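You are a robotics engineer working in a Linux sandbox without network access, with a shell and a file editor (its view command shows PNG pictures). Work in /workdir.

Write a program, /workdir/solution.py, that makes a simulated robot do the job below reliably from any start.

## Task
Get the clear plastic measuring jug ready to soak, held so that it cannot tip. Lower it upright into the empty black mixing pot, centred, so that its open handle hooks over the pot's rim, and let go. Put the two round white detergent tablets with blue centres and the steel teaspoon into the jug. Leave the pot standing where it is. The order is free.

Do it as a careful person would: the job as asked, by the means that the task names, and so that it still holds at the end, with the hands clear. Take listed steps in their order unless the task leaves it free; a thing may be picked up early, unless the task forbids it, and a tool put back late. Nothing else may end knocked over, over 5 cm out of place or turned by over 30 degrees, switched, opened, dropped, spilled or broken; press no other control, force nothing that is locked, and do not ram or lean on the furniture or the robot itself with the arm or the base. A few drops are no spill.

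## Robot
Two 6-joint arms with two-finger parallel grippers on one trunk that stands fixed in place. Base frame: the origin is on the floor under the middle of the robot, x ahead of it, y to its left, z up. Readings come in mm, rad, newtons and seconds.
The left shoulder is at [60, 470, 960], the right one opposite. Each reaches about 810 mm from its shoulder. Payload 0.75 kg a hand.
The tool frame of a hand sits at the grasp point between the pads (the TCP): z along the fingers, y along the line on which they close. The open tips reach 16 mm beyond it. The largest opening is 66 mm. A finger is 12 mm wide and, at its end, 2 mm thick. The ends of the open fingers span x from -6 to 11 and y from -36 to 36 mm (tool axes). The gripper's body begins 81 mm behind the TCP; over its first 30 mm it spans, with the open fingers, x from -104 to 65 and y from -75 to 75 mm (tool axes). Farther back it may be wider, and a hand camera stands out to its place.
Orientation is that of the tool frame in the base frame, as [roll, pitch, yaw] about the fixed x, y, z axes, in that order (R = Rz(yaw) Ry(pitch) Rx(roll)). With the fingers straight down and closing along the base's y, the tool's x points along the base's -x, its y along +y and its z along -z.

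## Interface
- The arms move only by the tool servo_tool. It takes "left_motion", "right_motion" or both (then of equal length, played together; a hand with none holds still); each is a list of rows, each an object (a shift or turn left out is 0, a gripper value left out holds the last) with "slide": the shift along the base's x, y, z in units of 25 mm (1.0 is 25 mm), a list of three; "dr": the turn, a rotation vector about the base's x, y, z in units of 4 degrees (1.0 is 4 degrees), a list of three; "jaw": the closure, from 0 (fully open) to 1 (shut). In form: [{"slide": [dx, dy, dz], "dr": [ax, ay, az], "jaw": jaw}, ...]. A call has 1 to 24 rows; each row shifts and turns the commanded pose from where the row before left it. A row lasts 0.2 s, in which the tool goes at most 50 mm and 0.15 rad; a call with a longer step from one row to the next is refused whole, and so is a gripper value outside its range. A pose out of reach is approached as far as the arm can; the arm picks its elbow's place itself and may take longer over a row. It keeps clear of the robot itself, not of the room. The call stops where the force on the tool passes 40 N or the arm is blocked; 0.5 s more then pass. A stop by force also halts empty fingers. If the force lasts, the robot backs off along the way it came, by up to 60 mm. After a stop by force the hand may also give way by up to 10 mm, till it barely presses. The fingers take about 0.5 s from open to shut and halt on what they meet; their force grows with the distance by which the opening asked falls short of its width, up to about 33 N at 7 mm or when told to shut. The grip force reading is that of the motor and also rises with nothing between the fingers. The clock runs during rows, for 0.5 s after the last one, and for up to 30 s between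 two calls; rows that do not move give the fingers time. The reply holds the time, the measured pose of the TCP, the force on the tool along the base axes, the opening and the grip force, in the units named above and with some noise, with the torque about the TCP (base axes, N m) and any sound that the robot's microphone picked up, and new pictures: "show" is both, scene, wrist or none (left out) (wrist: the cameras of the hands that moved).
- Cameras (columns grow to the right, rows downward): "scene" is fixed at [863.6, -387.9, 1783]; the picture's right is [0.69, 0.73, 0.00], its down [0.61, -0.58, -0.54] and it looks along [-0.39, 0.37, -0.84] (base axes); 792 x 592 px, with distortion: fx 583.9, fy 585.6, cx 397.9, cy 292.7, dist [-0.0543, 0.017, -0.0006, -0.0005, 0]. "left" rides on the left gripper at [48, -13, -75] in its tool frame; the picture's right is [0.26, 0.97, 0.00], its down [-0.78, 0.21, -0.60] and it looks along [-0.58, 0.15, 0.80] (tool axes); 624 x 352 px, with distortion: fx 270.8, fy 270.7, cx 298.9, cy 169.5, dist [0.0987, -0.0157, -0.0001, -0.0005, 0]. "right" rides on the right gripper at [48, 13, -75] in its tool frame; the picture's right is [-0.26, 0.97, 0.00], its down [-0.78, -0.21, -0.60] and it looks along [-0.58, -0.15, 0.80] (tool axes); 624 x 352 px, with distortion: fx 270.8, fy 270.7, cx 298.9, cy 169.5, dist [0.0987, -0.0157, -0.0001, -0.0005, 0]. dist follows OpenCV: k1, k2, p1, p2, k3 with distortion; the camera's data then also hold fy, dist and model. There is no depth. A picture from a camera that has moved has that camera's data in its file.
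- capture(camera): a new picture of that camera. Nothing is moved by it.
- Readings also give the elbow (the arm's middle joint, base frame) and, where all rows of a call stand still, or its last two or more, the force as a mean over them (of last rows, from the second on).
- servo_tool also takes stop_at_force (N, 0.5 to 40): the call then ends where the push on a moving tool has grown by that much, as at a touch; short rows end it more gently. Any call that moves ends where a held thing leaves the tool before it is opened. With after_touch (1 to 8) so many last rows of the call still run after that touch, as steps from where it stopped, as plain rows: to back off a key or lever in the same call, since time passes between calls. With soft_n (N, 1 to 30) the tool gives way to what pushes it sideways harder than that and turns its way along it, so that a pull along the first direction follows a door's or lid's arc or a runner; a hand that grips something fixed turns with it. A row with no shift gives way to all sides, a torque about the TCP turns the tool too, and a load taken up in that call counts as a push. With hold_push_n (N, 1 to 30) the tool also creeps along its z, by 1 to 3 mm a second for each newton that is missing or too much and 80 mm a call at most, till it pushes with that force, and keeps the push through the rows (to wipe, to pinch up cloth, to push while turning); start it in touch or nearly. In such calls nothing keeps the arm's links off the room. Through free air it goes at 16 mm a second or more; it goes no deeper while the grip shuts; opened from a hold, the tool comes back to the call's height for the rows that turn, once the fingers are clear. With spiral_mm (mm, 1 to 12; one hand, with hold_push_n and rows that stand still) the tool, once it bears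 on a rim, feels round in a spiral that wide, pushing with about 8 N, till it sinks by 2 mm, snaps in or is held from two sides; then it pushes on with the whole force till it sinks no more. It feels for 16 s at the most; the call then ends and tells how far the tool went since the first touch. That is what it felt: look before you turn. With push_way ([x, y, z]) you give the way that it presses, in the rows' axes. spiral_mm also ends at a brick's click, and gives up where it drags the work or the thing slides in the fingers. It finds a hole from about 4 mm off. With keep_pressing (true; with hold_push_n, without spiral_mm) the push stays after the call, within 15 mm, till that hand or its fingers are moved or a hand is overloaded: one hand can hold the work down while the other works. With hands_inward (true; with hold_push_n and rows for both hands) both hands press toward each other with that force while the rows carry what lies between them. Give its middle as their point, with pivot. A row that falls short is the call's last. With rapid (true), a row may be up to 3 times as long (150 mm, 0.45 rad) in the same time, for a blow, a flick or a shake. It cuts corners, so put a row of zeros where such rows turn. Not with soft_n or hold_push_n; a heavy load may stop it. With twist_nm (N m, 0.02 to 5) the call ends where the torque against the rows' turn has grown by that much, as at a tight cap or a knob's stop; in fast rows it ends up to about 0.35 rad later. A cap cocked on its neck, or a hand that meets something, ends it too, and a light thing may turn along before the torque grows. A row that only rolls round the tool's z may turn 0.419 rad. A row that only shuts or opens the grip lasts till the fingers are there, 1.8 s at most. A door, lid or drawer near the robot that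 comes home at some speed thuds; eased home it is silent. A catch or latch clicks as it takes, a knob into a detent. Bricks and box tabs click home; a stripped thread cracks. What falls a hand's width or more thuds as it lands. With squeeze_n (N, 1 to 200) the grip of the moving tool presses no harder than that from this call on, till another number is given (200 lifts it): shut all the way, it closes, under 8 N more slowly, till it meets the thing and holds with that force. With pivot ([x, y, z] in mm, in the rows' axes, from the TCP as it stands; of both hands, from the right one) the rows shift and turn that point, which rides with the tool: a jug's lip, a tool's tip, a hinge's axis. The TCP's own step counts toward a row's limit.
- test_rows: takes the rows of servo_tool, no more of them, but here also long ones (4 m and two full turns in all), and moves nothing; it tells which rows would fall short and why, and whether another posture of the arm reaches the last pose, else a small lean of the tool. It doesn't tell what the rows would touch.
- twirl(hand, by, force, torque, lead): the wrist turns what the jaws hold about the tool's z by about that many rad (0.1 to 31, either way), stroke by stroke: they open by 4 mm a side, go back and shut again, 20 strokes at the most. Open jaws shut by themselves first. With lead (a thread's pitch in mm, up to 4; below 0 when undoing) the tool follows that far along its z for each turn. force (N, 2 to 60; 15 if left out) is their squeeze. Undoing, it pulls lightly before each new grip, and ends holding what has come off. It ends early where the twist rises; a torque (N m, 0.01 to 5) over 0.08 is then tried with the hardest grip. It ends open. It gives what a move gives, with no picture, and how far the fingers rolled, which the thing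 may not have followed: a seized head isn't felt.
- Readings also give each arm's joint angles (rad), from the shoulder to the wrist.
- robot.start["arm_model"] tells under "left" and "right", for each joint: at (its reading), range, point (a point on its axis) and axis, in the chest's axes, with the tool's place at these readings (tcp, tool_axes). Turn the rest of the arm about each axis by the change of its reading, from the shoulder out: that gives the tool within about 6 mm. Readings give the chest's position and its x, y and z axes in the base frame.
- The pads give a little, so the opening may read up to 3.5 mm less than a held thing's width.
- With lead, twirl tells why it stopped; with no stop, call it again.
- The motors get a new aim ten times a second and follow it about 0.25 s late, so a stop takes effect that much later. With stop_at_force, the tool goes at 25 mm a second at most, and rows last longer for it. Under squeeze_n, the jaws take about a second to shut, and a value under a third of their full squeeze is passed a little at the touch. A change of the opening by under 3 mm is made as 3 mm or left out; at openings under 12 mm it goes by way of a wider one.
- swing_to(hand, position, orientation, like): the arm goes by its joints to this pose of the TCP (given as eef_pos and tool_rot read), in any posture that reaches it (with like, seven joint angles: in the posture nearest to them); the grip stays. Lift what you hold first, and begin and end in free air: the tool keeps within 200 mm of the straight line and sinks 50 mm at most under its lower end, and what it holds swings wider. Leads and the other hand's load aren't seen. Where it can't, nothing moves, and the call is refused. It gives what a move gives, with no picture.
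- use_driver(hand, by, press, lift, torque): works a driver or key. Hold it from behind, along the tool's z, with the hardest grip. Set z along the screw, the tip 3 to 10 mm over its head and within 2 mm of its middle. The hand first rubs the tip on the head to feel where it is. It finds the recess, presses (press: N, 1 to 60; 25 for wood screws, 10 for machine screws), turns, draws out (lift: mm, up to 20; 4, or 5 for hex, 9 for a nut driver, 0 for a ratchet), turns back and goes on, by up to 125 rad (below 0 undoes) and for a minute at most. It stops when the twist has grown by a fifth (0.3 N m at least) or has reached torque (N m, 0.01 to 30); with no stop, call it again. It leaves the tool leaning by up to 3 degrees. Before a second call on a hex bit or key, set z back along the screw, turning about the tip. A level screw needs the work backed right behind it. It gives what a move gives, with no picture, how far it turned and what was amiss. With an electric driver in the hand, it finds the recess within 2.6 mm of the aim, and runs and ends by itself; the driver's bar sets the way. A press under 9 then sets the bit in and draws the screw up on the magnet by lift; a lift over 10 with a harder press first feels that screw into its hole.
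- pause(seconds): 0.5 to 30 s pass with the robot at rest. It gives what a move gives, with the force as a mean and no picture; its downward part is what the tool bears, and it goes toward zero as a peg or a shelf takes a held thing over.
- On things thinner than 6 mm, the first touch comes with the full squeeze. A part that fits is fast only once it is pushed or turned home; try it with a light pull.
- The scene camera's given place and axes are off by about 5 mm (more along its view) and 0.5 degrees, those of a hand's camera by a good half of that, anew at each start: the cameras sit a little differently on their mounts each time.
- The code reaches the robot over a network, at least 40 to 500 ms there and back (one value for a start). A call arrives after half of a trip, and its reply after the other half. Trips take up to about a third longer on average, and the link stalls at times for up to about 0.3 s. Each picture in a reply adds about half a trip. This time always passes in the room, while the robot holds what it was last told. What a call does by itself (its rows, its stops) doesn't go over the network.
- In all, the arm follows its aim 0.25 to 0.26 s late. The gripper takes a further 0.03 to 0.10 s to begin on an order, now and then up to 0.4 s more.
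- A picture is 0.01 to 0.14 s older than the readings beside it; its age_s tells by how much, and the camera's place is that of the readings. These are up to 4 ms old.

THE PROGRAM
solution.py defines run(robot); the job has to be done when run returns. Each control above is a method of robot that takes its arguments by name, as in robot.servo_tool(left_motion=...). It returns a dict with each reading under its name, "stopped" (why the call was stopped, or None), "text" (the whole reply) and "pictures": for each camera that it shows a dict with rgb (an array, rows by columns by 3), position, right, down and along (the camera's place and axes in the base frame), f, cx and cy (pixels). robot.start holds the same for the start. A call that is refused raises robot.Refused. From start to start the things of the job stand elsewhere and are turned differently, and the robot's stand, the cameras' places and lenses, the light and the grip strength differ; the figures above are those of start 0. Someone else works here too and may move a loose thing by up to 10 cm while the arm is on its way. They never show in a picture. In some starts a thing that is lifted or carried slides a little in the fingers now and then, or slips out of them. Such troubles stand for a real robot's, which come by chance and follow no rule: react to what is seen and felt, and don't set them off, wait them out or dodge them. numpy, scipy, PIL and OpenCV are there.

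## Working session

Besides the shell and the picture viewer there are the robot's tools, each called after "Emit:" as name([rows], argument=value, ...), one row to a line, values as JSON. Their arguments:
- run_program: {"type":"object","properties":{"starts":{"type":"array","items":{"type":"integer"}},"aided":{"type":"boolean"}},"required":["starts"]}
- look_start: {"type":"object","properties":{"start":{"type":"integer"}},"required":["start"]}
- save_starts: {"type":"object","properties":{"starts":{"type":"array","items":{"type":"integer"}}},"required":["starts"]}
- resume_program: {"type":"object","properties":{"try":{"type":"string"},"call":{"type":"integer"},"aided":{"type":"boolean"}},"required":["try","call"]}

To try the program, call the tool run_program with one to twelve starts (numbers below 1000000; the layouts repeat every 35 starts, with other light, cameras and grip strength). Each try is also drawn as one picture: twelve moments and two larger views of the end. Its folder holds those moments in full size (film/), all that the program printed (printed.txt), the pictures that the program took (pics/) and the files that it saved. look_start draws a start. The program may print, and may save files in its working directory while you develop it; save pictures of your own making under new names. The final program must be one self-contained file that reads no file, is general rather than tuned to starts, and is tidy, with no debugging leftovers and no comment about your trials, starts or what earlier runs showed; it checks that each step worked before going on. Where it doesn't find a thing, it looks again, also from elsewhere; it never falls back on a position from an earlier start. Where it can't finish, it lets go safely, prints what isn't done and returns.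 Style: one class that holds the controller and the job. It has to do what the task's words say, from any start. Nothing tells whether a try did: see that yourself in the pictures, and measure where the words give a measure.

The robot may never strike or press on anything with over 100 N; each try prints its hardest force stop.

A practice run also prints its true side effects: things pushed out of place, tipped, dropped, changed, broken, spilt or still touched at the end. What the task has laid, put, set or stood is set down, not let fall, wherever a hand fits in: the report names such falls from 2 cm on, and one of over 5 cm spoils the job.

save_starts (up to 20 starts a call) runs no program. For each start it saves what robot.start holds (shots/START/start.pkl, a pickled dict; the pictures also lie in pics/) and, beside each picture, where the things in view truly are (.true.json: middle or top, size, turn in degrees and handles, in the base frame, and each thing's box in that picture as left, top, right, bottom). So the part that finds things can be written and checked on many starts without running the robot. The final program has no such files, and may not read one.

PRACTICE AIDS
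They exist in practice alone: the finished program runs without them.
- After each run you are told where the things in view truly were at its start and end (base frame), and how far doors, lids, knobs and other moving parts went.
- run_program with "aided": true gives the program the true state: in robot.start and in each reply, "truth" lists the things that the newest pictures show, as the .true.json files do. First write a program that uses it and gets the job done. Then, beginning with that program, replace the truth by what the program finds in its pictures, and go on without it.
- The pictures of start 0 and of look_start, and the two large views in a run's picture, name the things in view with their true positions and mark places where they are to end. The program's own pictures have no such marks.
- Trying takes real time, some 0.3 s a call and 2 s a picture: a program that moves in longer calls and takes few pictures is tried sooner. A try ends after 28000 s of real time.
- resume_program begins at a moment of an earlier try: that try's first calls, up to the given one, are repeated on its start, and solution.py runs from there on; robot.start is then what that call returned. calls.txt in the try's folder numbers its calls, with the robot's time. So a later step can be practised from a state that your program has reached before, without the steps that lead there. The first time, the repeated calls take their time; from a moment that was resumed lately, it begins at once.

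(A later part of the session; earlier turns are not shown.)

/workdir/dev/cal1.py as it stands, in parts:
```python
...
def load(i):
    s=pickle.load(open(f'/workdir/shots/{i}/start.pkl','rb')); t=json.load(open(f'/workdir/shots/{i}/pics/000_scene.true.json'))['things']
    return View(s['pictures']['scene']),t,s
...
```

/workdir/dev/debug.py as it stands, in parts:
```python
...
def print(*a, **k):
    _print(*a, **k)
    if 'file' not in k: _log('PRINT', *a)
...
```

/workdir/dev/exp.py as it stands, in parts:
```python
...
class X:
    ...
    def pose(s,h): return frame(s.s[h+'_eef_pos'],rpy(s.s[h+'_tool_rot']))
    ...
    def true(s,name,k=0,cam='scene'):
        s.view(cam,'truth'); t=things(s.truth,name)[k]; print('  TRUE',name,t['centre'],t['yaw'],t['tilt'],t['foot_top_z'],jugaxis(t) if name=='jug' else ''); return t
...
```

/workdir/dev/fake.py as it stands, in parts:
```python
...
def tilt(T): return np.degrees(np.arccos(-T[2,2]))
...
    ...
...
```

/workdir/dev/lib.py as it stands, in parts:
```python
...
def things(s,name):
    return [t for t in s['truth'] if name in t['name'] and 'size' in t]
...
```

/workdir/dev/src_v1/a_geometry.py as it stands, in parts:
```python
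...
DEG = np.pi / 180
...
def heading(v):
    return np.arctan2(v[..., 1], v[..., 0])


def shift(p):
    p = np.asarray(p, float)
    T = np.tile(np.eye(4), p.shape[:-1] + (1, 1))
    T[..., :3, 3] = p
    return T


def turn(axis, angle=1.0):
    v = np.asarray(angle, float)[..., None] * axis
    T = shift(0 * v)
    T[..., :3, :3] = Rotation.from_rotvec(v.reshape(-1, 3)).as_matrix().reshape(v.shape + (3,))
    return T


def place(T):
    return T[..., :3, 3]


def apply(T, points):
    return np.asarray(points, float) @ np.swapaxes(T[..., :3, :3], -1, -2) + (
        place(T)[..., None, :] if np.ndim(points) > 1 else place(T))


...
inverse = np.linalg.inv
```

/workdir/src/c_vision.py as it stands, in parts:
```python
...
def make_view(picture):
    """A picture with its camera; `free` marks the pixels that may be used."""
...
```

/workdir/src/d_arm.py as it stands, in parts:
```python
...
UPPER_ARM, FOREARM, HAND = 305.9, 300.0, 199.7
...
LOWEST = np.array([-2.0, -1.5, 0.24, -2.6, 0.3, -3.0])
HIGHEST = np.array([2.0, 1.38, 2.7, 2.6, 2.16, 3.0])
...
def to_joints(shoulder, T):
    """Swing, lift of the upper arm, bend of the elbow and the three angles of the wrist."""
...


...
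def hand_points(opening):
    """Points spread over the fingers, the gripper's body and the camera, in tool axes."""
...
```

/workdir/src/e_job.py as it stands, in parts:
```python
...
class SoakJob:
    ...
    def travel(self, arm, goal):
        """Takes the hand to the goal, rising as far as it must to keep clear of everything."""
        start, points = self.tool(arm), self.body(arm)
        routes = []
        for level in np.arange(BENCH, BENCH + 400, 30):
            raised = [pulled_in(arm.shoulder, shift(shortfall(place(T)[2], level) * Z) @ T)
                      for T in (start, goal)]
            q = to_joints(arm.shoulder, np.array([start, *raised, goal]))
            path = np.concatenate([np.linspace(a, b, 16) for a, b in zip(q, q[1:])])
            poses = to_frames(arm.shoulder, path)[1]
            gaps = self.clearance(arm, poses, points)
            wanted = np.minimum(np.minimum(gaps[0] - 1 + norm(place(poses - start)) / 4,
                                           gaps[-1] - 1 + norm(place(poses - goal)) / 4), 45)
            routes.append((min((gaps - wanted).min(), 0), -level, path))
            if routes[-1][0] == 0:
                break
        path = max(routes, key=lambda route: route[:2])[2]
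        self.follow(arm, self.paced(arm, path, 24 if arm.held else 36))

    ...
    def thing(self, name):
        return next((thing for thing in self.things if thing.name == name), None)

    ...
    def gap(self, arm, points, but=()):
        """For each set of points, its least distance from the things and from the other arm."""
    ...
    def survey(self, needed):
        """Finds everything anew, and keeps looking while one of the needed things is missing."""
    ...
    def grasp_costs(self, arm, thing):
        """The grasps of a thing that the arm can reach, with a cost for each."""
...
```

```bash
            jug, quality = max((track([view], outline, pot @ expected, [s] * 3 + [0.005 * s] * 2 + [0.06])
                                for s in {off, 15}), key=lambda result: result[1])
            if quality > CLEAR['jug'] - 0.08:
                poses.append(inverse(pot) @ jug)
                camera.pot = pot @ turn(Z, heading(poses[-1][:3, 0]) - heading(poses[0][:3, 0]))
                to_pot = inverse(camera.pot)
                view.eye, view.axes = apply(to_pot, view.eye), to_pot[:3, :3] @ view.axes
                views.append(view)
        if not views:
            raise RuntimeError('the jug and the pot are not seen together')
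        spread = np.array([8, 8, 8, 0.04, 0.04, 0.04])
        return max((fit(views, outline, T, spread, T) for T in poses), key=lambda result: result[1])[0]

    def lower_jug(self, arm, pot, stages):
        """Centres the jug at each of these heights in turn, then lowers it until the pot bears it."""
        cameras = [SimpleNamespace(arm=viewer, pot=pot.pose) for viewer in (None, self.other(arm))]
        expected, off = inverse(pot.pose) @ self.tool(arm) @ arm.grip, 15
        for _ in range(14):
            self.check_grip(arm)
            seen = self.jug_from_pot(cameras, expected, off)
            held = self.tool(arm) @ arm.grip
            centred = turn(Z, heading(seen[:3, 0])) @ shift([OFF_CENTRE, 0, place(seen)[2]])
            error = difference(centred, seen)
            if norm(error[:2]) < 4.5 and norm(error[3:]) < 2.5 * DEG:
                stages = stages[1:]
            error[2] = (stages[0] if stages else SEAT[1] + 4) - place(seen)[2]
            goal = nudged(held, error) @ inverse(arm.grip)
            self.glide(arm, goal, 7, 2)
            if not stages:
                return self.feel_down(arm, goal, -3, SEAT[0] - SEAT[1] - 2, 2.5)
            expected, off = nudged(seen, difference(self.tool(arm) @ arm.grip, held)), 4
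        raise RuntimeError('the jug could not be centred')

    def seat_jug(self):
        """Takes the jug by its rim and stands it in the pot, or sets it straight there."""
        jug, pot = self.thing('jug'), self.thing('pot')
        arm, grasp, _, over = self.plan_carry(self.arms, jug, pot)
        self.post_watcher(self.other(arm), pot, [jug.pose @ grasp, over])
        self.size_up(arm, jug, grasp)
        arm, grasp, spin, over = self.plan_carry([arm], jug, pot)
        self.close_in(arm, jug, grasp, 75, 30)
        self.glide(arm, jug.pose @ grasp, 6, 2)
        self.grip(arm, jug, inverse(jug.pose) @ self.tool(arm))
        stages = [72, SEAT[1] + 11]
        if self.seat is None:
            self.go_through(arm, self.carry_path(arm, jug.pose, arm.grip, over @ arm.grip, spin), 16)
            stages = [OVER_RIM, POT_HEIGHT + 9, 108] + stages
        else:
            self.rise(arm, 20)
        self.lower_jug(arm, pot, stages)
        jug.pose = self.tool(arm) @ arm.grip
        self.let_go(arm)
        self.seatings += 1
        self.rise(arm, 50)

    def seated(self):
        """Whether the jug is home in the pot. It is set straight once or twice if it leans."""
        return (self.seat is not None and place(self.seat)[2] < SEAT[1] + 7
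                and lean(self.seat) < (4.5 + 1.5 * self.seatings) * DEG)

    # ------------------------------------------------------------ the tablets and the spoon

    def plan_release(self, arm, name, grip):
        """Cost, entry pose and release pose that take a held thing as deep as the hand fits."""
        held, mouth = apply(grip, BODIES[name]), apply(self.thing('jug').pose, JUG_HEIGHT * Z)
        azimuth, tilt, roll = grid(range(-45, 46, 15), range(0, 86, 6), range(-160, 181, 20)).T * DEG
        R = attitude(heading(mouth - arm.shoulder) + azimuth, tilt, roll)
        R = shift(-apply(R, held.mean(0))) @ R
        R = R[(norm(apply(R, held)[..., :2]).max(-1) < 50)
              & (slack(arm.shoulder, shift(mouth - 15 * Z) @ R) > 0)]
        if not len(R):
            return np.inf, None, None
        poses = (shift(grid(*[range(-16, 17, 8)] * 2, [0]))[:, None] @ R).reshape(-1, 4, 4)
        hand = hand_points(48 if name == 'tablet' else 20)
        points = apply(poses, np.r_[held, hand]).astype(np.float32)
        height = (mouth_floor(points) - points[..., 2]).max(-1)
        lowest = points[:, :len(held), 2].min(-1) + height
        over_mouth = norm(points[:, :len(held), :2]).max(-1) < 42
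        release = shift(mouth + (height[:, None] - JUG_HEIGHT) * Z) @ poses
        entry = shift(shortfall(lowest, JUG_HEIGHT + 28)[:, None] * Z) @ release
        costs = (lowest + strain(np.minimum(slack(arm.shoulder, release), slack(arm.shoulder, entry)))
                 + 1000 * ~(over_mouth | (lowest < JUG_HEIGHT - 45))
                 + 6 * self.effort(arm, release, arm.home))
        return min(zip(costs, entry, release), key=lambda option: option[0])

    def plan_loading(self, arms, thing):
        """The arm and the grasp with which a thing goes into the jug most easily."""
        options = []
        for arm in arms:
            grasps, costs = self.grasp_costs(arm, thing)
            if thing.name == 'spoon':
                costs += 120 * grasps[:, 2, 1] ** 2 - 50 * np.abs(grasps[:, 0, 2])
                kinds = 2 * (grasps[:, 0, 2] > 0) + (grasps[:, 0, 0] > 0)
            else:
                costs += 40 * (1 + grasps[:, 2, 2])
                kinds = np.zeros(len(grasps))
            for kind in set(kinds):
                best = np.where(kinds == kind, costs, np.inf).argmin()
                release = self.plan_release(arm, thing.name, inverse(grasps[best]))
                options.append((costs[best] + release[0], arm, grasps[best]))
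        cost, arm, grasp = min(options, key=lambda option: option[0], default=(np.inf, None, None))
        if cost > 1000:
            raise RuntimeError(f'no hand can take the {thing.name} to the jug')
        return arm, grasp

    def pick_up(self, arm, thing, grasp):
        self.size_up(arm, thing, grasp)
        arm, grasp = self.plan_loading([arm], thing)
        self.close_in(arm, thing, grasp, 60, 26)
        goal = thing.pose @ grasp
        if thing.name == 'spoon':
            self.glide(arm, goal @ shift(-10 * Z), 5, 2)
            self.feel_down(arm, goal, 5, -10, 6)
            if abs(grasp[2, 1]) > 0.1:       # the lower finger leaves the bench as the fingers close
                self.set_fingers(arm, 13)
                self.feel_down(arm, goal, 5, -10, 6)
        else:
            self.glide(arm, goal, 6, 2.5)
        self.grip(arm, thing, grasp)
        self.rise(arm, 35)
        self.check_grip(arm)

    def refind_stack(self, view, pot, off, askew):
        """The pose in a view of the pot that holds the jug, from their rims, and its quality."""
        rims = np.r_[ring(78.4, POT_HEIGHT, 60), ring(71.2, POT_HEIGHT, 30),
                     loop(apply(self.seat, OUTLINES['jug'][:56, :3]))]
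        return track([view], rims, pot, [off, off, off, askew, askew, 0])

    def look_into_jug(self, arm):
        """Notes where this arm has to take things, and checks that the jug still sits as it did."""
        jug, pot = self.thing('jug'), self.thing('pot')
        view = self.go_and_look(arm, apply(jug.pose, JUG_HEIGHT * Z), 200, self.tool(arm),
                                [jug, pot], steep=300)
        arm.pot, quality = self.refind_stack(view, pot.pose, 12, 0.03)
        if quality < CLEAR['pot']:
            raise RuntimeError('the pot with the jug is not where it was')

    def look_at_load(self, arm):
        """Sees how the thing lies in the fingers. Gives the view, with the thing masked out."""
        view, thing = self.look(arm), arm.held
        T, quality = track([view], thing.outline, self.tool(arm) @ arm.grip, [3, 3, 3, 0.1, 0.1, 0.1])
        if quality > CLEAR[thing.name] - 0.1:
            arm.grip = inverse(self.tool(arm)) @ T
        hide(view, apply(self.tool(arm) @ arm.grip, BODIES[thing.name]))
        return find_edges(view)

    def put_in_jug(self, arm):
        thing, jug, pot = arm.held, self.thing('jug'), self.thing('pot')
        mouth = apply(jug.pose, JUG_HEIGHT * Z)

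        def as_seen(T):
            return shift(apply(arm.pot @ self.seat, JUG_HEIGHT * Z) - mouth) @ T

        self.look_at_load(arm)
        cost, entry, release = self.plan_release(arm, thing.name, arm.grip)
        if cost > 1000:
            raise RuntimeError(f'the {thing.name} lies badly in the fingers')
        self.travel(arm, as_seen(entry))
        self.check_grip(arm)
        close, quality = self.refind_stack(self.look_at_load(arm), arm.pot, 5, 0.015)
        if quality < CLEAR['pot']:
            afar = self.refind(self.look(), pot, pot.pose, 4, 0.003)
            if afar is None or norm(place(afar - pot.pose)) > 7:
                raise RuntimeError('the pot is not where it was')
        if quality > 0.3:
            arm.pot = close
        self.glide(arm, as_seen(entry), 8, 3)
        self.glide(arm, as_seen(release), 8, 3)
        self.check_grip(arm)
        self.let_go(arm)
        self.things = [other for other in self.things if other is not thing]
        self.left_to_do[thing.name] -= 1
        self.rise(arm, shortfall(apply(release, TIP)[2], mouth[2] + 30))

    def load_jug(self):
        """Puts what is known to lie on the bench into the jug. False if nothing could be tried."""
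        def tries(thing):
            return sum(norm(place(T - thing.pose)) < 45 for T in self.tried)

        tried_any = False
        loose = [thing for thing in self.things if thing.name in self.left_to_do and tries(thing) < 5]
        for thing in sorted(loose, key=lambda t: (tries(t) // 2, t.name == 'spoon', place(t.pose)[0])):
            arm, grasp = self.attempt(self.plan_loading, self.arms, thing) or (None, None)
            if arm:
                tried_any = True
                self.park(self.other(arm))
                if arm.pot is None:
                    self.look_into_jug(arm)
                self.pick_up(arm, thing, grasp)
                self.put_in_jug(arm)
                self.look_into_jug(arm)
        return tried_any

    # ------------------------------------------------------------ the whole job

    def next_steps(self):
        """Looks over the bench and does what can be done. Tells whether to go on or to end."""
        self.survey({})
        if not (self.thing('pot') and self.thing('jug')):
            raise RuntimeError('the pot or the jug is not seen')
        if not self.seated():
            self.seat_jug()
            return 'go on'
        for name in self.left_to_do:
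            self.left_to_do[name] = max(self.left_to_do[name], self.count(name))
        if self.load_jug():
            return 'go on'
        if any(self.count(name) < left for name, left in self.left_to_do.items()):
            self.survey(self.left_to_do)
            if self.seated() and self.load_jug():
                return 'go on'
        return 'end'

    def run(self):
        for _ in range(ROUNDS):
            outcome = self.attempt(self.next_steps)
            if outcome is None:
                self.make_safe()
            elif outcome == 'end':
                break
        for arm in self.arms:
            self.attempt(self.park, arm)
        undone = [] if self.seated() else ['the jug is not seen standing upright in the pot']
        undone += [f'{left} {name}(s) not put into the jug' for name, left in self.left_to_do.items() if left]
        print('Not done: ' + '; '.join(undone) if undone else
              'Done: the jug stands in the pot, with both tablets and the teaspoon in it.')


def run(robot):
    SoakJob(robot).run()
EOF
python3 - <<'EOF'
s=open('src/c_vision.py').read()
a=s.index("def search(view")
s=s[:a]+'''def found(name, outline, T, quality):
    return SimpleNamespace(name=name, outline=outline, pose=T, quality=quality)


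def clearest_first(things):
    return sorted((thing for thing in things if thing.quality > CLEAR[thing.name]),
                  key=lambda thing: -thing.quality)


def search(view, name):
    """The things of this name that are seen standing on the bench."""
    outline = OUTLINES[name]
    if name in ('jug', 'pot'):
        spots = tall_spots(view, ROUND_JUG if name == 'jug' else outline)
    else:
        spots = flat_spots(view, name)
    yaws = {'jug': np.arange(0, 360, 6), 'spoon': np.arange(-6, 7, 2)}.get(name, np.zeros(1)) * DEG
    nudges = np.c_[grid(*[np.arange(-8, 9, 2)] * 2), np.zeros((81, 4))]
    spread = np.array([6, 6, 4, 0.01, 0.01, 0.03 * (name in HANDLED)])
    things = []
    for spot, outline in itertools.product(spots, [outline] + [PLAIN_TABLET] * (name == 'tablet')):
        poses = spot @ turn(Z, yaws)
        merit = np.array([support(view, outline, T, nudges) for T in poses])
        i, j = np.unravel_index(merit.argmax(), merit.shape)
        start = nudged(poses[i], nudges[j])
        T, quality = fit([view], outline, start, spread, start)
        if looks_like(view, name, T):
            things.append(found(name, outline, levelled(T), quality - 0.1 * (outline is PLAIN_TABLET)))
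    return clearest_first(things)


def search_pot(view, pot):
    """The jug, if it is seen in the pot, however deep and straight."""
    nudges = np.c_[grid(*[np.arange(-9, 10, 3)] * 3), np.zeros((343, 3))]
    things = []
    for height, askew in ((27, 0.03), (30, 0.1), (55, 0.12), (85, 0.12)):
        outline = jug_outside(height)
        poses = pot @ turn(Z, np.arange(0, 360, 6) * DEG) @ shift([4, 0, height])
        likeliest = max(poses, key=lambda T: support(view, outline, T, nudges).max())
        T, quality = track([view], outline, likeliest, [5, 5, 8, askew, askew, 0.06])
        things.append(found('jug', outline, T, quality - askew / 2))
    return clearest_first(things)
'''
s=s.replace("def tall_spots(view, outline, region):","def tall_spots(view, outline):").replace("def flat_spots(view, name, region):","def flat_spots(view, name):").replace("in region","in WORKSPACE").replace("np.min(region, 1)","np.min(WORKSPACE, 1)")
s=s.replace("reaches=(3, 3, 2, 2, 2, 1.4, 1.4, 1.4, 1, 1, 1, 1)):",") :").replace(", ) :","):").replace("for reach in reaches:","for reach in (2.5, 2, 2, 1.4, 1.4, 1, 1, 1, 1):").replace("nudged(prior, d), (2, 2, 1.4, 1.4, 1, 1, 1, 1))","nudged(prior, d))")
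s=s.replace("        found = seen = whole = 0.0","        borne = seen = whole = 0.0").replace("            found += weight.sum()","            borne += weight.sum()").replace("return T, found / max","return T, borne / max")
s=s.replace("    found = view.contrast[","    contrast = view.contrast[").replace("return found @ weight","return contrast @ weight")
open('src/c_vision.py','w').write(s)
s=open('src/b_shapes.py').read()
s=s.replace("ROUND_JUG = jug_body(0)\n","""HANDLED = ('jug', 'spoon')                   # the things whose turn can be seen
ROUND_JUG = jug_body(0)
PLAIN_TABLET = np.r_[ring(19.4, 15, 32), ring(19, 2, 32, 0.6, solid=True),
                     cone((19.5, 5), (19.5, 11), 3)]
""").replace("""np.r_[ring(19.4, 15, 32), ring(8.2, 16.6, 24), ring(19, 2, 32, 0.6, solid=True),
                    cone((19.5, 5), (19.5, 11), 3)],""","np.r_[PLAIN_TABLET, ring(8.2, 16.6, 24)],")
open('src/b_shapes.py','w').write(s)
s=open('src/d_arm.py').read()
s=s.replace("def slack(",'''def elbow_at(shoulder, T):
    return place(to_frames(shoulder, to_joints(shoulder, T))[0])


def slack(''').replace("REACH = 594.0 ","LIMB = 48.0                                  # half the thickness of the forearm\nREACH = 594.0 ")
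open('src/d_arm.py','w').write(s)
s=open('src/e_job.py').read()
s=s.replace("def note(self, name, found, most=1)","def note(self, name, things, most=1)").replace("for thing in found:","for thing in things:")
open('src/e_job.py','w').write(s)
EOF
grep -n "def fit" src/c_vision.py
cat > dev/fake.py <<'EOF'
"""kinematic fake robot with truth vision: checks planners + true clearances. usage: fake.py a b [seed]"""
import sys,time,pickle,json,glob
exec(''.join(open(f).read() for f in sorted(glob.glob('/workdir/src/[a-e]_*.py'))))
np.set_printoptions(precision=1,suppress=True,linewidth=200)
SAG=np.zeros(6); FRICTION=np.zeros(6)
def truth(t):
    a=t['yaw']*DEG; c=np.array(t['centre'][:2]+[860.])
    if 'jug' in t['name']: c-=14*np.array([np.cos(a),np.sin(a),0])
    return shift(c)@turn(Z,a*('jug' in t['name'] or 'spoon' in t['name']))
def tilt(T): return np.degrees(np.arccos(-T[2,2]))
def box_gap(P,B,half):
    d=np.abs(apply(inverse(B),P))-half; return (norm(np.maximum(d,0))+np.minimum(d.max(-1),0)).min()
class Fake(SoakJob):
    def __init__(s,i,seed=None):
        st=pickle.load(open(f'/workdir/shots/{i}/start.pkl','rb')); tt=json.load(open(f'/workdir/shots/{i}/pics/000_scene.true.json'))['things']
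        super().__init__(SimpleNamespace(start=st,Refused=KeyError)); s.reading=dict(st,text=''); s.out=''; s.worst={}; s.phase=''
        s.world=[found(n,OUTLINES[n],truth(t),1) for n in('pot','jug','tablet','spoon') for t in tt if n in t['name'] and 'size' in t]
        c=next((t for t in tt if t['name']=='narrow carcass'),None); s.box=c and (shift(np.array(c['centre'][:2]+[935.]))@turn(Z,c['yaw']*DEG),np.array([c['size'][0]/2,c['size'][1]/2,75])); s.c=c
        if seed is not None:
            r=np.random.default_rng(seed*100+i)
            for _ in range(200):
                th=s.world[r.integers(len(s.world))]; a=r.uniform(0,6.28); T=shift(r.uniform(40,100)*np.array([np.cos(a),np.sin(a),0]))@th.pose
                P=np.concatenate([apply(T,circle(8)*rad+x*X+5*Z) for x,rad,h in DRUMS[th.name]]); s.things=s.world
                q=apply(inverse(s.box[0]),P) if s.box else None
                if s.gap(s.arms[0],P,[th])>12 and (not s.box or (box_gap(P,*s.box)>15 and s.on_bench(P))): th.pose=T; s.out+=f'[{th.name}>{place(T)[:2].round()}] '; break
    def on_bench(s,P):
        q=apply(inverse(s.box[0]),P); c=apply(inverse(s.box[0]),[[262+s.c['centre'][0]-940,22+s.c['centre'][1]-148,860]])[0]
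        return (q[:,0]>c[0]).all() and (q[:,1]<c[1]).all()
    def send(s,arm,rows,**o):
        T=s.tool(arm)
        for r in rows:
            if 'jaw' in r:
                w=66*(1-r['jaw']); s.reading[arm.side+'_width']=w if w>0 else {'jug':3.8,'tablet':38.,'spoon':5.}[s.target.name]
            if 'slide' in r:
                T=nudged(T,np.r_[np.array(r['slide'])*25,np.array(r['dr'])*4*DEG])
                hp=hand_points(s.opening(arm)); skip=[t for t in s.things if t is getattr(s,'target',None) or (s.phase=='in' and t.name in('jug','pot'))]
                g={'things':s.clearance(arm,T,hp,skip,bench=0),'slack':100*slack(arm.shoulder,T),'body-bench':apply(T,hp[hp[:,2]<-50])[:,2].min()-860}
                if s.box: g['carcass']=box_gap(apply(T,s.body(arm)),*s.box)
                for k,v in g.items():
                    if v<s.worst.get(k,(1e9,))[0]: s.worst[k]=(v,sys._getframe(2).f_code.co_name+'/'+sys._getframe(3).f_code.co_name+'/'+getattr(getattr(s,'target',None),'name',''))
        s.reading[arm.side+'_eef_pos']=place(T); s.reading[arm.side+'_tool_rot']=Rotation.from_matrix(T[:3,:3]).as_euler('xyz')
    def look(s,v=None): return None
    def survey(s,needed):
        for a in s.arms: s.park(a); a.pot=None
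        s.things=[t for t in s.world if not getattr(t,'gone',0)]; jug,pot=s.thing('jug'),s.thing('pot'); s.target=None
        if norm(place(jug.pose-pot.pose))<50: s.seat=inverse(pot.pose)@jug.pose
    def refind(s,view,thing,prior,off,askew): return thing.pose
    def refind_stack(s,view,pot,off,askew): return s.thing('pot').pose,1
    def look_at_load(s,arm): return None
    def jug_from_pot(s,c,e,off): return e
    def feel_down(s,arm,goal,h,l,f): s.glide(arm,shift((-10 if h<0 else 0)*Z)@goal,5,2)
    def size_up(s,arm,thing,g): s.target=thing; super().size_up(arm,thing,g)
    def grip(s,arm,thing,g):
        super().grip(arm,thing,g); s.out+=f"| {thing.name[:3]} {arm.side[0]} t{tilt(g):.0f}"+(f" c{np.degrees(np.arcsin(abs(g[2,1]))):.0f}" if thing.name=='spoon' else '')+' '
    def put_in_jug(s,arm): s.phase='in'; super().put_in_jug(arm); s.phase=''
    def let_go(s,arm):
        if arm.held and arm.held.name!='jug' and s.phase: arm.held.gone=1; s.out+=f"low{apply(s.tool(arm)@arm.grip,BODIES[arm.held.name])[:,2].min()-place(s.thing('jug').pose)[2]:.0f} "
        super().let_go(arm)
if __name__=='__main__':
  import builtins
  for i in range(int(sys.argv[1]),int(sys.argv[2])):
    t0=time.time(); j=Fake(i,int(sys.argv[3]) if len(sys.argv)>3 else None); msgs=[]
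    print=lambda *a: msgs.append(' '.join(map(str,a)))
    j.run(); lim={'things':12,'slack':1,'body-bench':12,'carcass':30}
    builtins.print(f'{i:2d}',j.out,*[f'!{k} {v:.0f} {w}' for k,(v,w) in j.worst.items() if v<lim[k]],*{m for m in msgs if 'Done' not in m},'' if j.box else 'nobox',flush=True)
EOF
cd dev; python3 -c "
import json
for i in (0,5,11): print([t for t in json.load(open(f'/workdir/shots/{i}/pics/000_scene.true.json'))['things'] if t['name']=='narrow carcass'])"; time python3 fake.py 0 2
```

```text
96:def fit(views, outline, prior, spread, start):
[]
[]
[]
 0 | jug l t36 | tab r t6 low109 | tab r t39 low110 | spo r t35 c0 low56  nobox
 1 | jug l t39 | tab r t6 low107 | tab r t18 low103 | spo r t46 c9 low43  nobox
real	0m16.430s
user	0m14.160s
sys	0m2.065s
```

```bash
cd /workdir/dev; python3 -c "
import json,glob
for i in range(0,35):
  ts=[t for f in glob.glob(f'/workdir/shots/{i}/pics/*.true.json') for t in json.load(open(f))['things']]
  d={t['name']:t for t in ts}
  if i==0: print([ (k,v.get('centre'),v.get('size'),v.get('yaw')) for k,v in d.items()])
  print(i,[(k[:9],v.get('centre')) for k,v in d.items() if 'carcass' in k and 'screw' not in k][:1],end='; ')
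"
```

```text
[('measuring jug', [549.0, 142.0, 932.0], [173.0, 120.0, 145.0], -129.0), ('mixing pot', [358.0, 16.0, 927.0], [144.0, 140.0, 135.0], 127.0), ('detergent tablet', [519.0, -119.0, 868.0], [39.0, 39.0, 16.0], -168.0), ('teaspoon', [635.0, -246.0, 867.0], [140.0, 29.0, 14.0], 149.0)]
0 []; 1 []; 2 []; 3 []; 4 []; 5 []; 6 []; 7 []; 8 []; 9 []; 10 []; 11 []; 12 []; 13 []; 14 []; 15 []; 16 []; 17 []; 18 []; 19 []; 20 []; 21 []; 22 []; 23 []; 24 []; 25 []; 26 []; 27 []; 28 []; 29 []; 30 []; 31 []; 32 []; 33 []; 34 []; 
```

```bash
cd /workdir/dev; python3 - <<'EOF'
import sys; sys.argv=['x']
from fake import *
s=pickle.load(open('/workdir/shots/0/start.pkl','rb')); v=make_view(s['pictures']['scene'])
B=shift([940,148,0])@turn(Z,45*DEG)
for uv,z in (((571,317),1010),((598,503),1010),((571,521),860),((430,225),860),((325,370),860),((308,590),860)):
    d=v.axes@np.r_[(np.array(uv)-v.centre)/v.focal,1]; P=v.eye+d*(z-v.eye[2])/d[2]; print(uv,P,apply(inverse(B),P))
EOF
```

```text
(571, 317) [ 716.   117.2 1010. ] [-180.2  136.6 1010. ]
(598, 503) [ 909.1  -78.7 1010. ] [-182.1 -138.4 1010. ]
(571, 521) [905.7 -69.6 860. ] [-178.1 -129.6  860. ]
(430, 225) [357.3 180.7 860. ] [-388.9  435.2  860. ]
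(325, 370) [ 459.8 -179.9  860. ] [-571.5  107.7  860. ]
(308, 590) [ 706.7 -414.9  860. ] [-563.  -233.1  860. ]
```

```bash
cd /workdir/dev; python3 - <<'EOF'
s=open('fake.py').read()
a=s.index("        c=next((t for t"); b=s.index("        if seed is not None")
s=s[:a]+"        c=next(t for t in tt if 'tablet' in t['name'] and t.get('yaw')==45); s.box=(shift([c['centre'][0]+297,c['centre'][1]+240,935.])@turn(Z,45*DEG),np.array([182,138,75]))\n"+s[b:]
a=s.index("        q=apply(inverse(s.box[0]),P); c="); b=s.index("    def send(")
s=s[:a]+"        q=apply(inverse(s.box[0]),P); return (q[:,0]>-568).all() and (q[:,1]<435).all()\n"+s[b:]
open('fake.py','w').write(s)
EOF
export OMP_NUM_THREADS=1 OPENBLAS_NUM_THREADS=1; (python3 fake.py 0 18 > o1.txt 2>&1 & python3 fake.py 18 35 > o2.txt 2>&1; wait); cat o1.txt o2.txt | cut -c1-250
```

```text
 0 | jug l t36 | tab r t6 low109 | tab r t39 low110 | spo r t35 c0 low56  
 1 | jug l t39 | tab r t6 low107 | tab r t18 low103 | spo r t46 c9 low43  
 2 | jug l t36 | tab r t0 low109 | tab r t36 low116 | spo r t35 c0 low60  !slack 1 travel/park/ 
 3 | jug l t33 | tab r t3 low110 | tab r t39 low110 | spo r t46 c12 low56  !slack 0 travel/park/ !body-bench 12 go_through/glide/spoon 
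 4 | jug l t36 | tab r t24 low123 | tab r t39 low126 | spo r t31 c6 low69  
 5 | jug l t57 | tab r t6 low104 | tab r t27 low100 | spo r t41 c33 low64  !slack -21 travel/put_in_jug/tablet 
 6 | jug l t33 | tab r t9 low114 | tab r t39 low121 | spo r t35 c6 low64  
 7 | jug l t45 | tab r t15 low103 | tab r t39 low109 | spo r t35 c3 low53  
 8 | jug l t42 | tab r t3 low108 | tab r t39 low109 | spo r t39 c36 low70  !slack -1 travel/park/ 
 9 | jug l t36 | tab r t30 low101 | tab r t39 low109 | spo r t35 c0 low53  !slack 1 travel/park/ 
10 | jug l t48 | tab r t3 low117 | tab r t39 low122 | spo r t35 c6 low68  !slack -2 travel/park/ 
11 | jug r t45 | tab r t21 low99 | tab r t30 low100 | spo r t46 c9 low43  
12 | jug l t27 | tab l t42 low95 | tab l t48 low92 | spo r t33 c15 low115  !things 9 go_through/glide/tablet !body-bench 6 go_through/glide/tablet 
13 | jug l t45 | tab r t6 low104 | tab r t27 low105 | spo r t35 c0 low42  !slack -13 travel/put_in_jug/tablet 
14 | jug l t33 | tab r t15 low106 | tab r t39 low110 | spo r t35 c6 low55  
15 | jug l t42 | tab r t12 low109 | tab r t39 low121 | spo r t35 c6 low62  !things 3 travel/close_in/spoon !slack -1 travel/park/ 
16 | jug l t27 | tab r t3 low113 | tab r t42 low114 | spo r t32 c21 low65  
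17 | jug l t36 | tab r t33 low104 | tab r t39 low109 | spo r t45 c3 low54  !slack -0 travel/park/ 
18 | jug l t51 | tab r t3 low107 | tab r t18 low104 | spo r t35 c6 low46  
19 | jug l t45 | tab r t39 low109 | spo r t33 c15 low54  Trouble: no hand can take the tablet to the jug Not done: 1 tablet(s) not put into the jug 
20 | jug l t36 | tab r t15 low106 | tab r t39 low109 | spo r t35 c6 low55  !slack -2 travel/park/ 
21 | jug l t36 | tab r t9 low112 | tab r t39 low118 | spo r t42 c24 low68  
22 | jug l t54 | tab r t45 low108 | tab r t27 low114 | spo r t46 c9 low55  !things 7 go_through/glide/tablet 
23 | jug l t48 | tab r t9 low110 | tab r t39 low110 | spo r t35 c0 low54  !things 12 travel/close_in/tablet !slack -2 travel/put_in_jug/tablet 
24 | jug l t42 | tab r t21 low102 | tab r t39 low109 | spo r t31 c9 low55  
25 | jug l t36 | tab r t3 low110 | tab r t39 low115 | spo r t35 c3 low55  !slack -24 travel/close_in/tablet 
/workdir/dev/fake.py:10: RuntimeWarning: invalid value encountered in arccos
  def tilt(T): return np.degrees(np.arccos(-T[2,2]))
26 | jug l t39 | tab r tnan low106 | tab r t27 low109 | spo r t26 c6 low60  
27 | jug l t48 | tab r t33 low96 | tab r t27 low100 | spo r t40 c0 low49  !slack -2 travel/park/ 
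28 | jug l t39 | tab r t24 low108 | tab r t39 low115 | spo r t32 c12 low60  
29 | jug l t36 | tab r t12 low106 | tab r t39 low110 | spo r t34 c24 low63  !slack -10 travel/put_in_jug/tablet 
30 | jug l t36 | tab r t3 low117 | tab r t39 low126 | spo r t43 c36 low73  !body-bench 11 go_through/glide/spoon 
31 | jug l t39 | tab r t33 low105 | tab r t36 low116 | spo r t32 c12 low60  !slack -10 travel/put_in_jug/spoon 
32 | jug l t57 | tab r t12 low103 | tab r t27 low102 | spo r t35 c0 low47  
33 | jug l t42 | tab r t39 low121 | spo r t35 c3 low68  Trouble: no hand can take the tablet to the jug Not done: 1 tablet(s) not put into the jug 
34 | jug l t36 | tab r t0 low109 | tab r t39 low110 | spo r t32 c12 low60  
```

```bash
cd /workdir; python3 - <<'EOF'
s=open('src/e_job.py').read()
s=s.replace("q = to_joints(arm.shoulder, np.array([start, *raised, goal]))\n","q = to_joints(arm.shoulder, np.array([start, *raised, goal]))\n            q[1:3] = np.clip(q[1:3], LOWEST + 0.03, HIGHEST - 0.03)\n")
open('src/e_job.py','w').write(s)
EOF
cd dev; sed -i 's/np.arccos(-T\[2,2\])/np.arccos(min(1,-T[2,2]))/' fake.py; python3 - <<'EOF'
from fake import *
for i in (19,33,12,22):
    j=Fake(i); j.survey({}); print(i,[(t.name,place(t.pose)[:2].round().tolist()) for t in j.things])
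    jug,pot=j.thing('jug'),j.thing('pot')
    for stage in (0,1):
        if stage: jug.pose=pot.pose@turn(Z,heading(jug.pose[:3,0]))@shift([4,0,27])
        for th in j.things[2:4]:
            for arm in j.arms:
                g,c=j.grasp_costs(arm,th)
                if len(c):
                    b=c.argmin(); T=th.pose@g[b]; hand=hand_points(64)
                    fa=np.linspace(elbow_at(arm.shoulder,T),apply(T,-HAND*Z),9)
                    print('  ',stage,place(th.pose)[:2],arm.side,len(c),f'cost {c[b]:.0f} tilt {tilt(T):.0f} hand {j.gap(arm,apply(T,hand),[th]):.0f} forearm {j.gap(arm,fa)-LIMB:.0f}')
EOF
```

```text
19 [('pot', [426.0, -36.0]), ('jug', [559.0, 148.0]), ('tablet', [643.0, -92.0]), ('tablet', [549.0, -85.0]), ('spoon', [626.0, -246.0])]
   0 [643. -92.] right 126 cost 5 tilt 39 hand 18 forearm 63
   0 [549. -85.] left 36 cost 2209 tilt 54 hand -41 forearm -36
   0 [549. -85.] right 352 cost 31 tilt 48 hand 15 forearm 95
   1 [643. -92.] right 126 cost 7 tilt 39 hand 17 forearm 50
   1 [549. -85.] left 36 cost 2209 tilt 54 hand -41 forearm 28
   1 [549. -85.] right 352 cost 1110 tilt 45 hand 5 forearm 95
33 [('pot', [451.0, 1.0]), ('jug', [519.0, 240.0]), ('tablet', [643.0, -92.0]), ('tablet', [551.0, -73.0]), ('spoon', [557.0, -191.0])]
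   0 [643. -92.] right 126 cost 5 tilt 39 hand 19 forearm 58
   0 [551. -73.] left 48 cost 3222 tilt 45 hand -63 forearm -22
   0 [551. -73.] right 315 cost 19 tilt 42 hand 13 forearm 109
   1 [643. -92.] right 126 cost 6 tilt 39 hand 16 forearm 60
   1 [551. -73.] left 48 cost 3222 tilt 45 hand -63 forearm -59
   1 [551. -73.] right 315 cost 1080 tilt 48 hand 4 forearm 96
12 [('pot', [380.0, 223.0]), ('jug', [581.0, 272.0]), ('tablet', [643.0, 120.0]), ('tablet', [444.0, 102.0]), ('spoon', [587.0, -1.0])]
   0 [643. 120.] left 165 cost 25 tilt 36 hand 11 forearm 13
   0 [444. 102.] left 859 cost 36 tilt 51 hand 10 forearm 52
   0 [444. 102.] right 138 cost 5 tilt 45 hand 27 forearm 135
   1 [643. 120.] left 165 cost 8 tilt 48 hand 66 forearm 17
   1 [444. 102.] left 859 cost 36 tilt 51 hand 10 forearm 52
   1 [444. 102.] right 138 cost 5 tilt 45 hand 27 forearm 135
22 [('pot', [458.0, -64.0]), ('jug', [531.0, 156.0]), ('tablet', [643.0, -163.0]), ('tablet', [593.0, -114.0]), ('spoon', [727.0, -272.0])]
   0 [ 643. -163.] right 222 cost 5 tilt 48 hand 19 forearm 132
   0 [ 593. -114.] right 287 cost 75 tilt 45 hand 7 forearm 115
   1 [ 643. -163.] right 222 cost 5 tilt 48 hand 19 forearm 132
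   1 [ 593. -114.] right 287 cost 75 tilt 45 hand 7 forearm 115
```

```bash
cd /workdir; ls; wc -l src/*.py dev/*.py; cat dev/build.sh
```

```text
dev
pics
runs
shots
solution.py
src
start0
    83 src/a_geometry.py
    96 src/b_shapes.py
   260 src/c_vision.py
   147 src/d_arm.py
   685 src/e_job.py
    19 dev/an1.py
    19 dev/an2.py
    27 dev/cal1.py
    20 dev/cal2.py
    40 dev/cal3.py
    18 dev/cal4.py
    36 dev/cal5.py
    42 dev/calib.py
    17 dev/crop.py
    88 dev/debug.py
    57 dev/exp.py
    64 dev/fake.py
    72 dev/lib.py
    10 dev/mont.py
    13 dev/pnp0.py
     9 dev/rect.py
     7 dev/summ.py
    20 dev/tcol.py
    11 dev/tfalse.py
    10 dev/tile.py
    12 dev/tmap.py
    31 dev/tplan.py
    19 dev/tsearch.py
   202 dev/vision.py
    30 dev/x_seat.py
  2164 total
#!/bin/sh
cd /workdir; cat src/[a-e]_*.py > solution.py; [ "$1" = final ] || cat dev/debug.py >> solution.py; python3 -c "import ast;ast.parse(open('solution.py').read())"
```

```bash
cd /workdir; cat src/a_geometry.py src/b_shapes.py
```

```text
"""Stands the measuring jug in the mixing pot, then puts the tablets and the teaspoon into it.

Things are found by laying outlines of their shapes over the edges in the pictures. The scene
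camera tells roughly where they are; every grasp and release is then steered by a hand's camera,
so that errors in the arm's readings cancel. Lengths are in mm, angles in rad, poses 4 x 4.
"""
import itertools
from types import SimpleNamespace

import cv2
import numpy as np
from scipy.spatial.transform import Rotation

X, Y, Z = np.eye(3)
DEG = np.pi / 180
BENCH = 860.0                                # nominal height of the bench top
WORKSPACE = ((250, 830), (-500, 500))        # x and y that the hands can serve


# ---------------------------------------------------------------- geometry

def norm(v):
    return np.linalg.norm(v, axis=-1)


def unit(v):
    return v / (norm(v)[..., None] + 1e-9)


def dot(a, b):
    return np.sum(a * b, axis=-1, keepdims=True)


def grid(*axes):
    return np.array(list(itertools.product(*axes)), float)


def heading(v):
    return np.arctan2(v[..., 1], v[..., 0])


def shift(p):
    p = np.asarray(p, float)
    T = np.tile(np.eye(4), p.shape[:-1] + (1, 1))
    T[..., :3, 3] = p
    return T


def turn(axis, angle=1.0):
    v = np.asarray(angle, float)[..., None] * axis
    T = shift(0 * v)
    T[..., :3, :3] = Rotation.from_rotvec(v.reshape(-1, 3)).as_matrix().reshape(v.shape + (3,))
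    return T


def place(T):
    return T[..., :3, 3]


def apply(T, points):
    return np.asarray(points, float) @ np.swapaxes(T[..., :3, :3], -1, -2) + (
        place(T)[..., None, :] if np.ndim(points) > 1 else place(T))


def nudged(T, d):
    """T shifted by d[:3] and turned about its own origin by d[3:], both in base axes."""
    return shift(place(T) + d[..., :3]) @ turn(d[..., 3:]) @ shift(-place(T)) @ T


def difference(A, B):
    """The nudge that takes B to A."""
    return np.r_[place(A) - place(B), Rotation.from_matrix(A[:3, :3] @ B[:3, :3].T).as_rotvec()]


def levelled(T):
    return shift(place(T)) @ turn(Z, heading(T[:3, 0]))


def lean(T):
    return np.arccos(np.clip(T[..., 2, 2], -1, 1))


inverse = np.linalg.inv


# ---------------------------------------------------------------- shapes
# An outline is a table of rows: point, direction, two half axes of the section round the point
# (zero for a sharp edge), the way that it faces (zero if seen from all sides) and a weight.

def edge(points, weight=1.0):
    points = np.asarray(points, float)
    return np.c_[points, unit(np.gradient(points, axis=0)), np.zeros((len(points), 9)),
                 np.full(len(points), weight)]


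def circle(count):
    a = (np.arange(count) + 0.5) * 2 * np.pi / count
    return np.c_[np.cos(a), np.sin(a), 0 * a]


def loop(points, weight=1.0):
    return edge(np.r_[points[-1:], points, points[:1]], weight)[1:-1]


def ring(radius, height, count, weight=1.0, solid=False):
    rows = loop(circle(count) * radius + height * Z, weight)
    rows[:, 12:15] = circle(count) * solid
    return rows


def tube(points, wide, thick):
    """Both flanks of a rod whose middle line lies in the x-z plane."""
    rows = edge(points)
    rows[:, 6:9] = np.reshape(wide, (-1, 1)) * Y
    rows[:, 9:12] = np.reshape(thick, (-1, 1)) * np.cross(rows[:, 3:6], Y)
    other = rows.copy()
    other[:, 3:6] *= -1
    return np.r_[rows, other]


def cone(low, high, count):
    """Flanks of a cone between two pairs of radius and height."""
    radius, height = np.linspace(low, high, count).T
    return tube(np.outer(height, Z), radius, radius)


def jug_body(spout):
    """The jug stands on its origin, with the spout toward -x and the handle toward +x."""
    off = np.abs(heading(-circle(56)))[:, None]
    bulge = spout * np.clip(1 - (np.hypot(off, 0.08) - 0.08) / 0.66, 0, 1) ** 2.3
    return np.r_[ring(58.9 + bulge, JUG_HEIGHT, 56), ring(48.6, 1, 32),
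                 cone((50.4, 8), (57.4, 112), 10)]


def spoon_middle(x):
    """The middle line of the spoon, whose bowl lies toward +x."""
    z = np.interp(x, [-70, -52, -38, -15, 10, 24, 30], [4.3, 1.5, 2.6, 8, 11.8, 11, 8])
    return np.stack([x, 0 * x, z], -1)


def spoon_outline():
    c = circle(30)
    bowl = loop(np.c_[47.4 + 21.8 * c[:, 0], 14.5 * c[:, 1] * (1 - 0.09 * c[:, 0]), [8.2] * 30])
    x = np.linspace(-67, 19, 18)
    return np.r_[bowl[c[:, 0] > -0.98], edge([[-70, y, 4.3] for y in (-2, 0, 2)]),
                 tube(spoon_middle(x), np.interp(x, [-66, -45, -15, 10], [5, 4.4, 2.5, 1.4]), 1)]


def finger_outline(opening):
    along = np.linspace(0.06, 0.7, 10)[:, None]
    front, back = np.array([8, 0, 16.2]), np.array([-1.4, 0, 16.2])
    lines = [(front + 3.1 * Y) * (1 - along) + along * [19.7, 26, -40],
             back * (1 - along) + along * [-21.9, 5.7, -40],
             front + (back - front) * np.linspace(0.2, 0.8, 6)[:, None]]
    return np.concatenate([edge((line + opening / 2 * Y) * [1, side, 1])
                           for line in lines for side in (-1, 1)])


JUG_HEIGHT, POT_HEIGHT = 145.0, 135.0
HANDLE = np.array([[x, 0, 132] for x in (63, 68, 74, 79)]
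                  + [[84, 0, 131], [90.5, 0, 127], [94.4, 0, 120]]
                  + [[95, 0, z] for z in np.linspace(113, 37, 8)])
HANDLED = ('jug', 'spoon')                   # the things whose turn can be seen
ROUND_JUG = jug_body(0)
PLAIN_TABLET = np.r_[ring(19.4, 15, 32), ring(19, 2, 32, 0.6, solid=True),
                     cone((19.5, 5), (19.5, 11), 3)]
OUTLINES = {
    'jug': np.r_[jug_body(11.8), tube(HANDLE, 10.4, 4.8)],
    'pot': np.r_[ring(78.4, POT_HEIGHT, 40), ring(71.2, POT_HEIGHT, 40),
                 ring(60.6, 0, 36, solid=True), cone((61.8, 10), (74.5, 115), 10)],
    'tablet': np.r_[PLAIN_TABLET, ring(8.2, 16.6, 24)],
    'spoon': spoon_outline(),
}


def jug_outside(height):
    """What shows of the jug's outline when its base is at this height in the pot."""
    jug = OUTLINES['jug']
    return jug[(jug[:, 2] + height > POT_HEIGHT + 4) | (jug[:, 0] > 80)]
```

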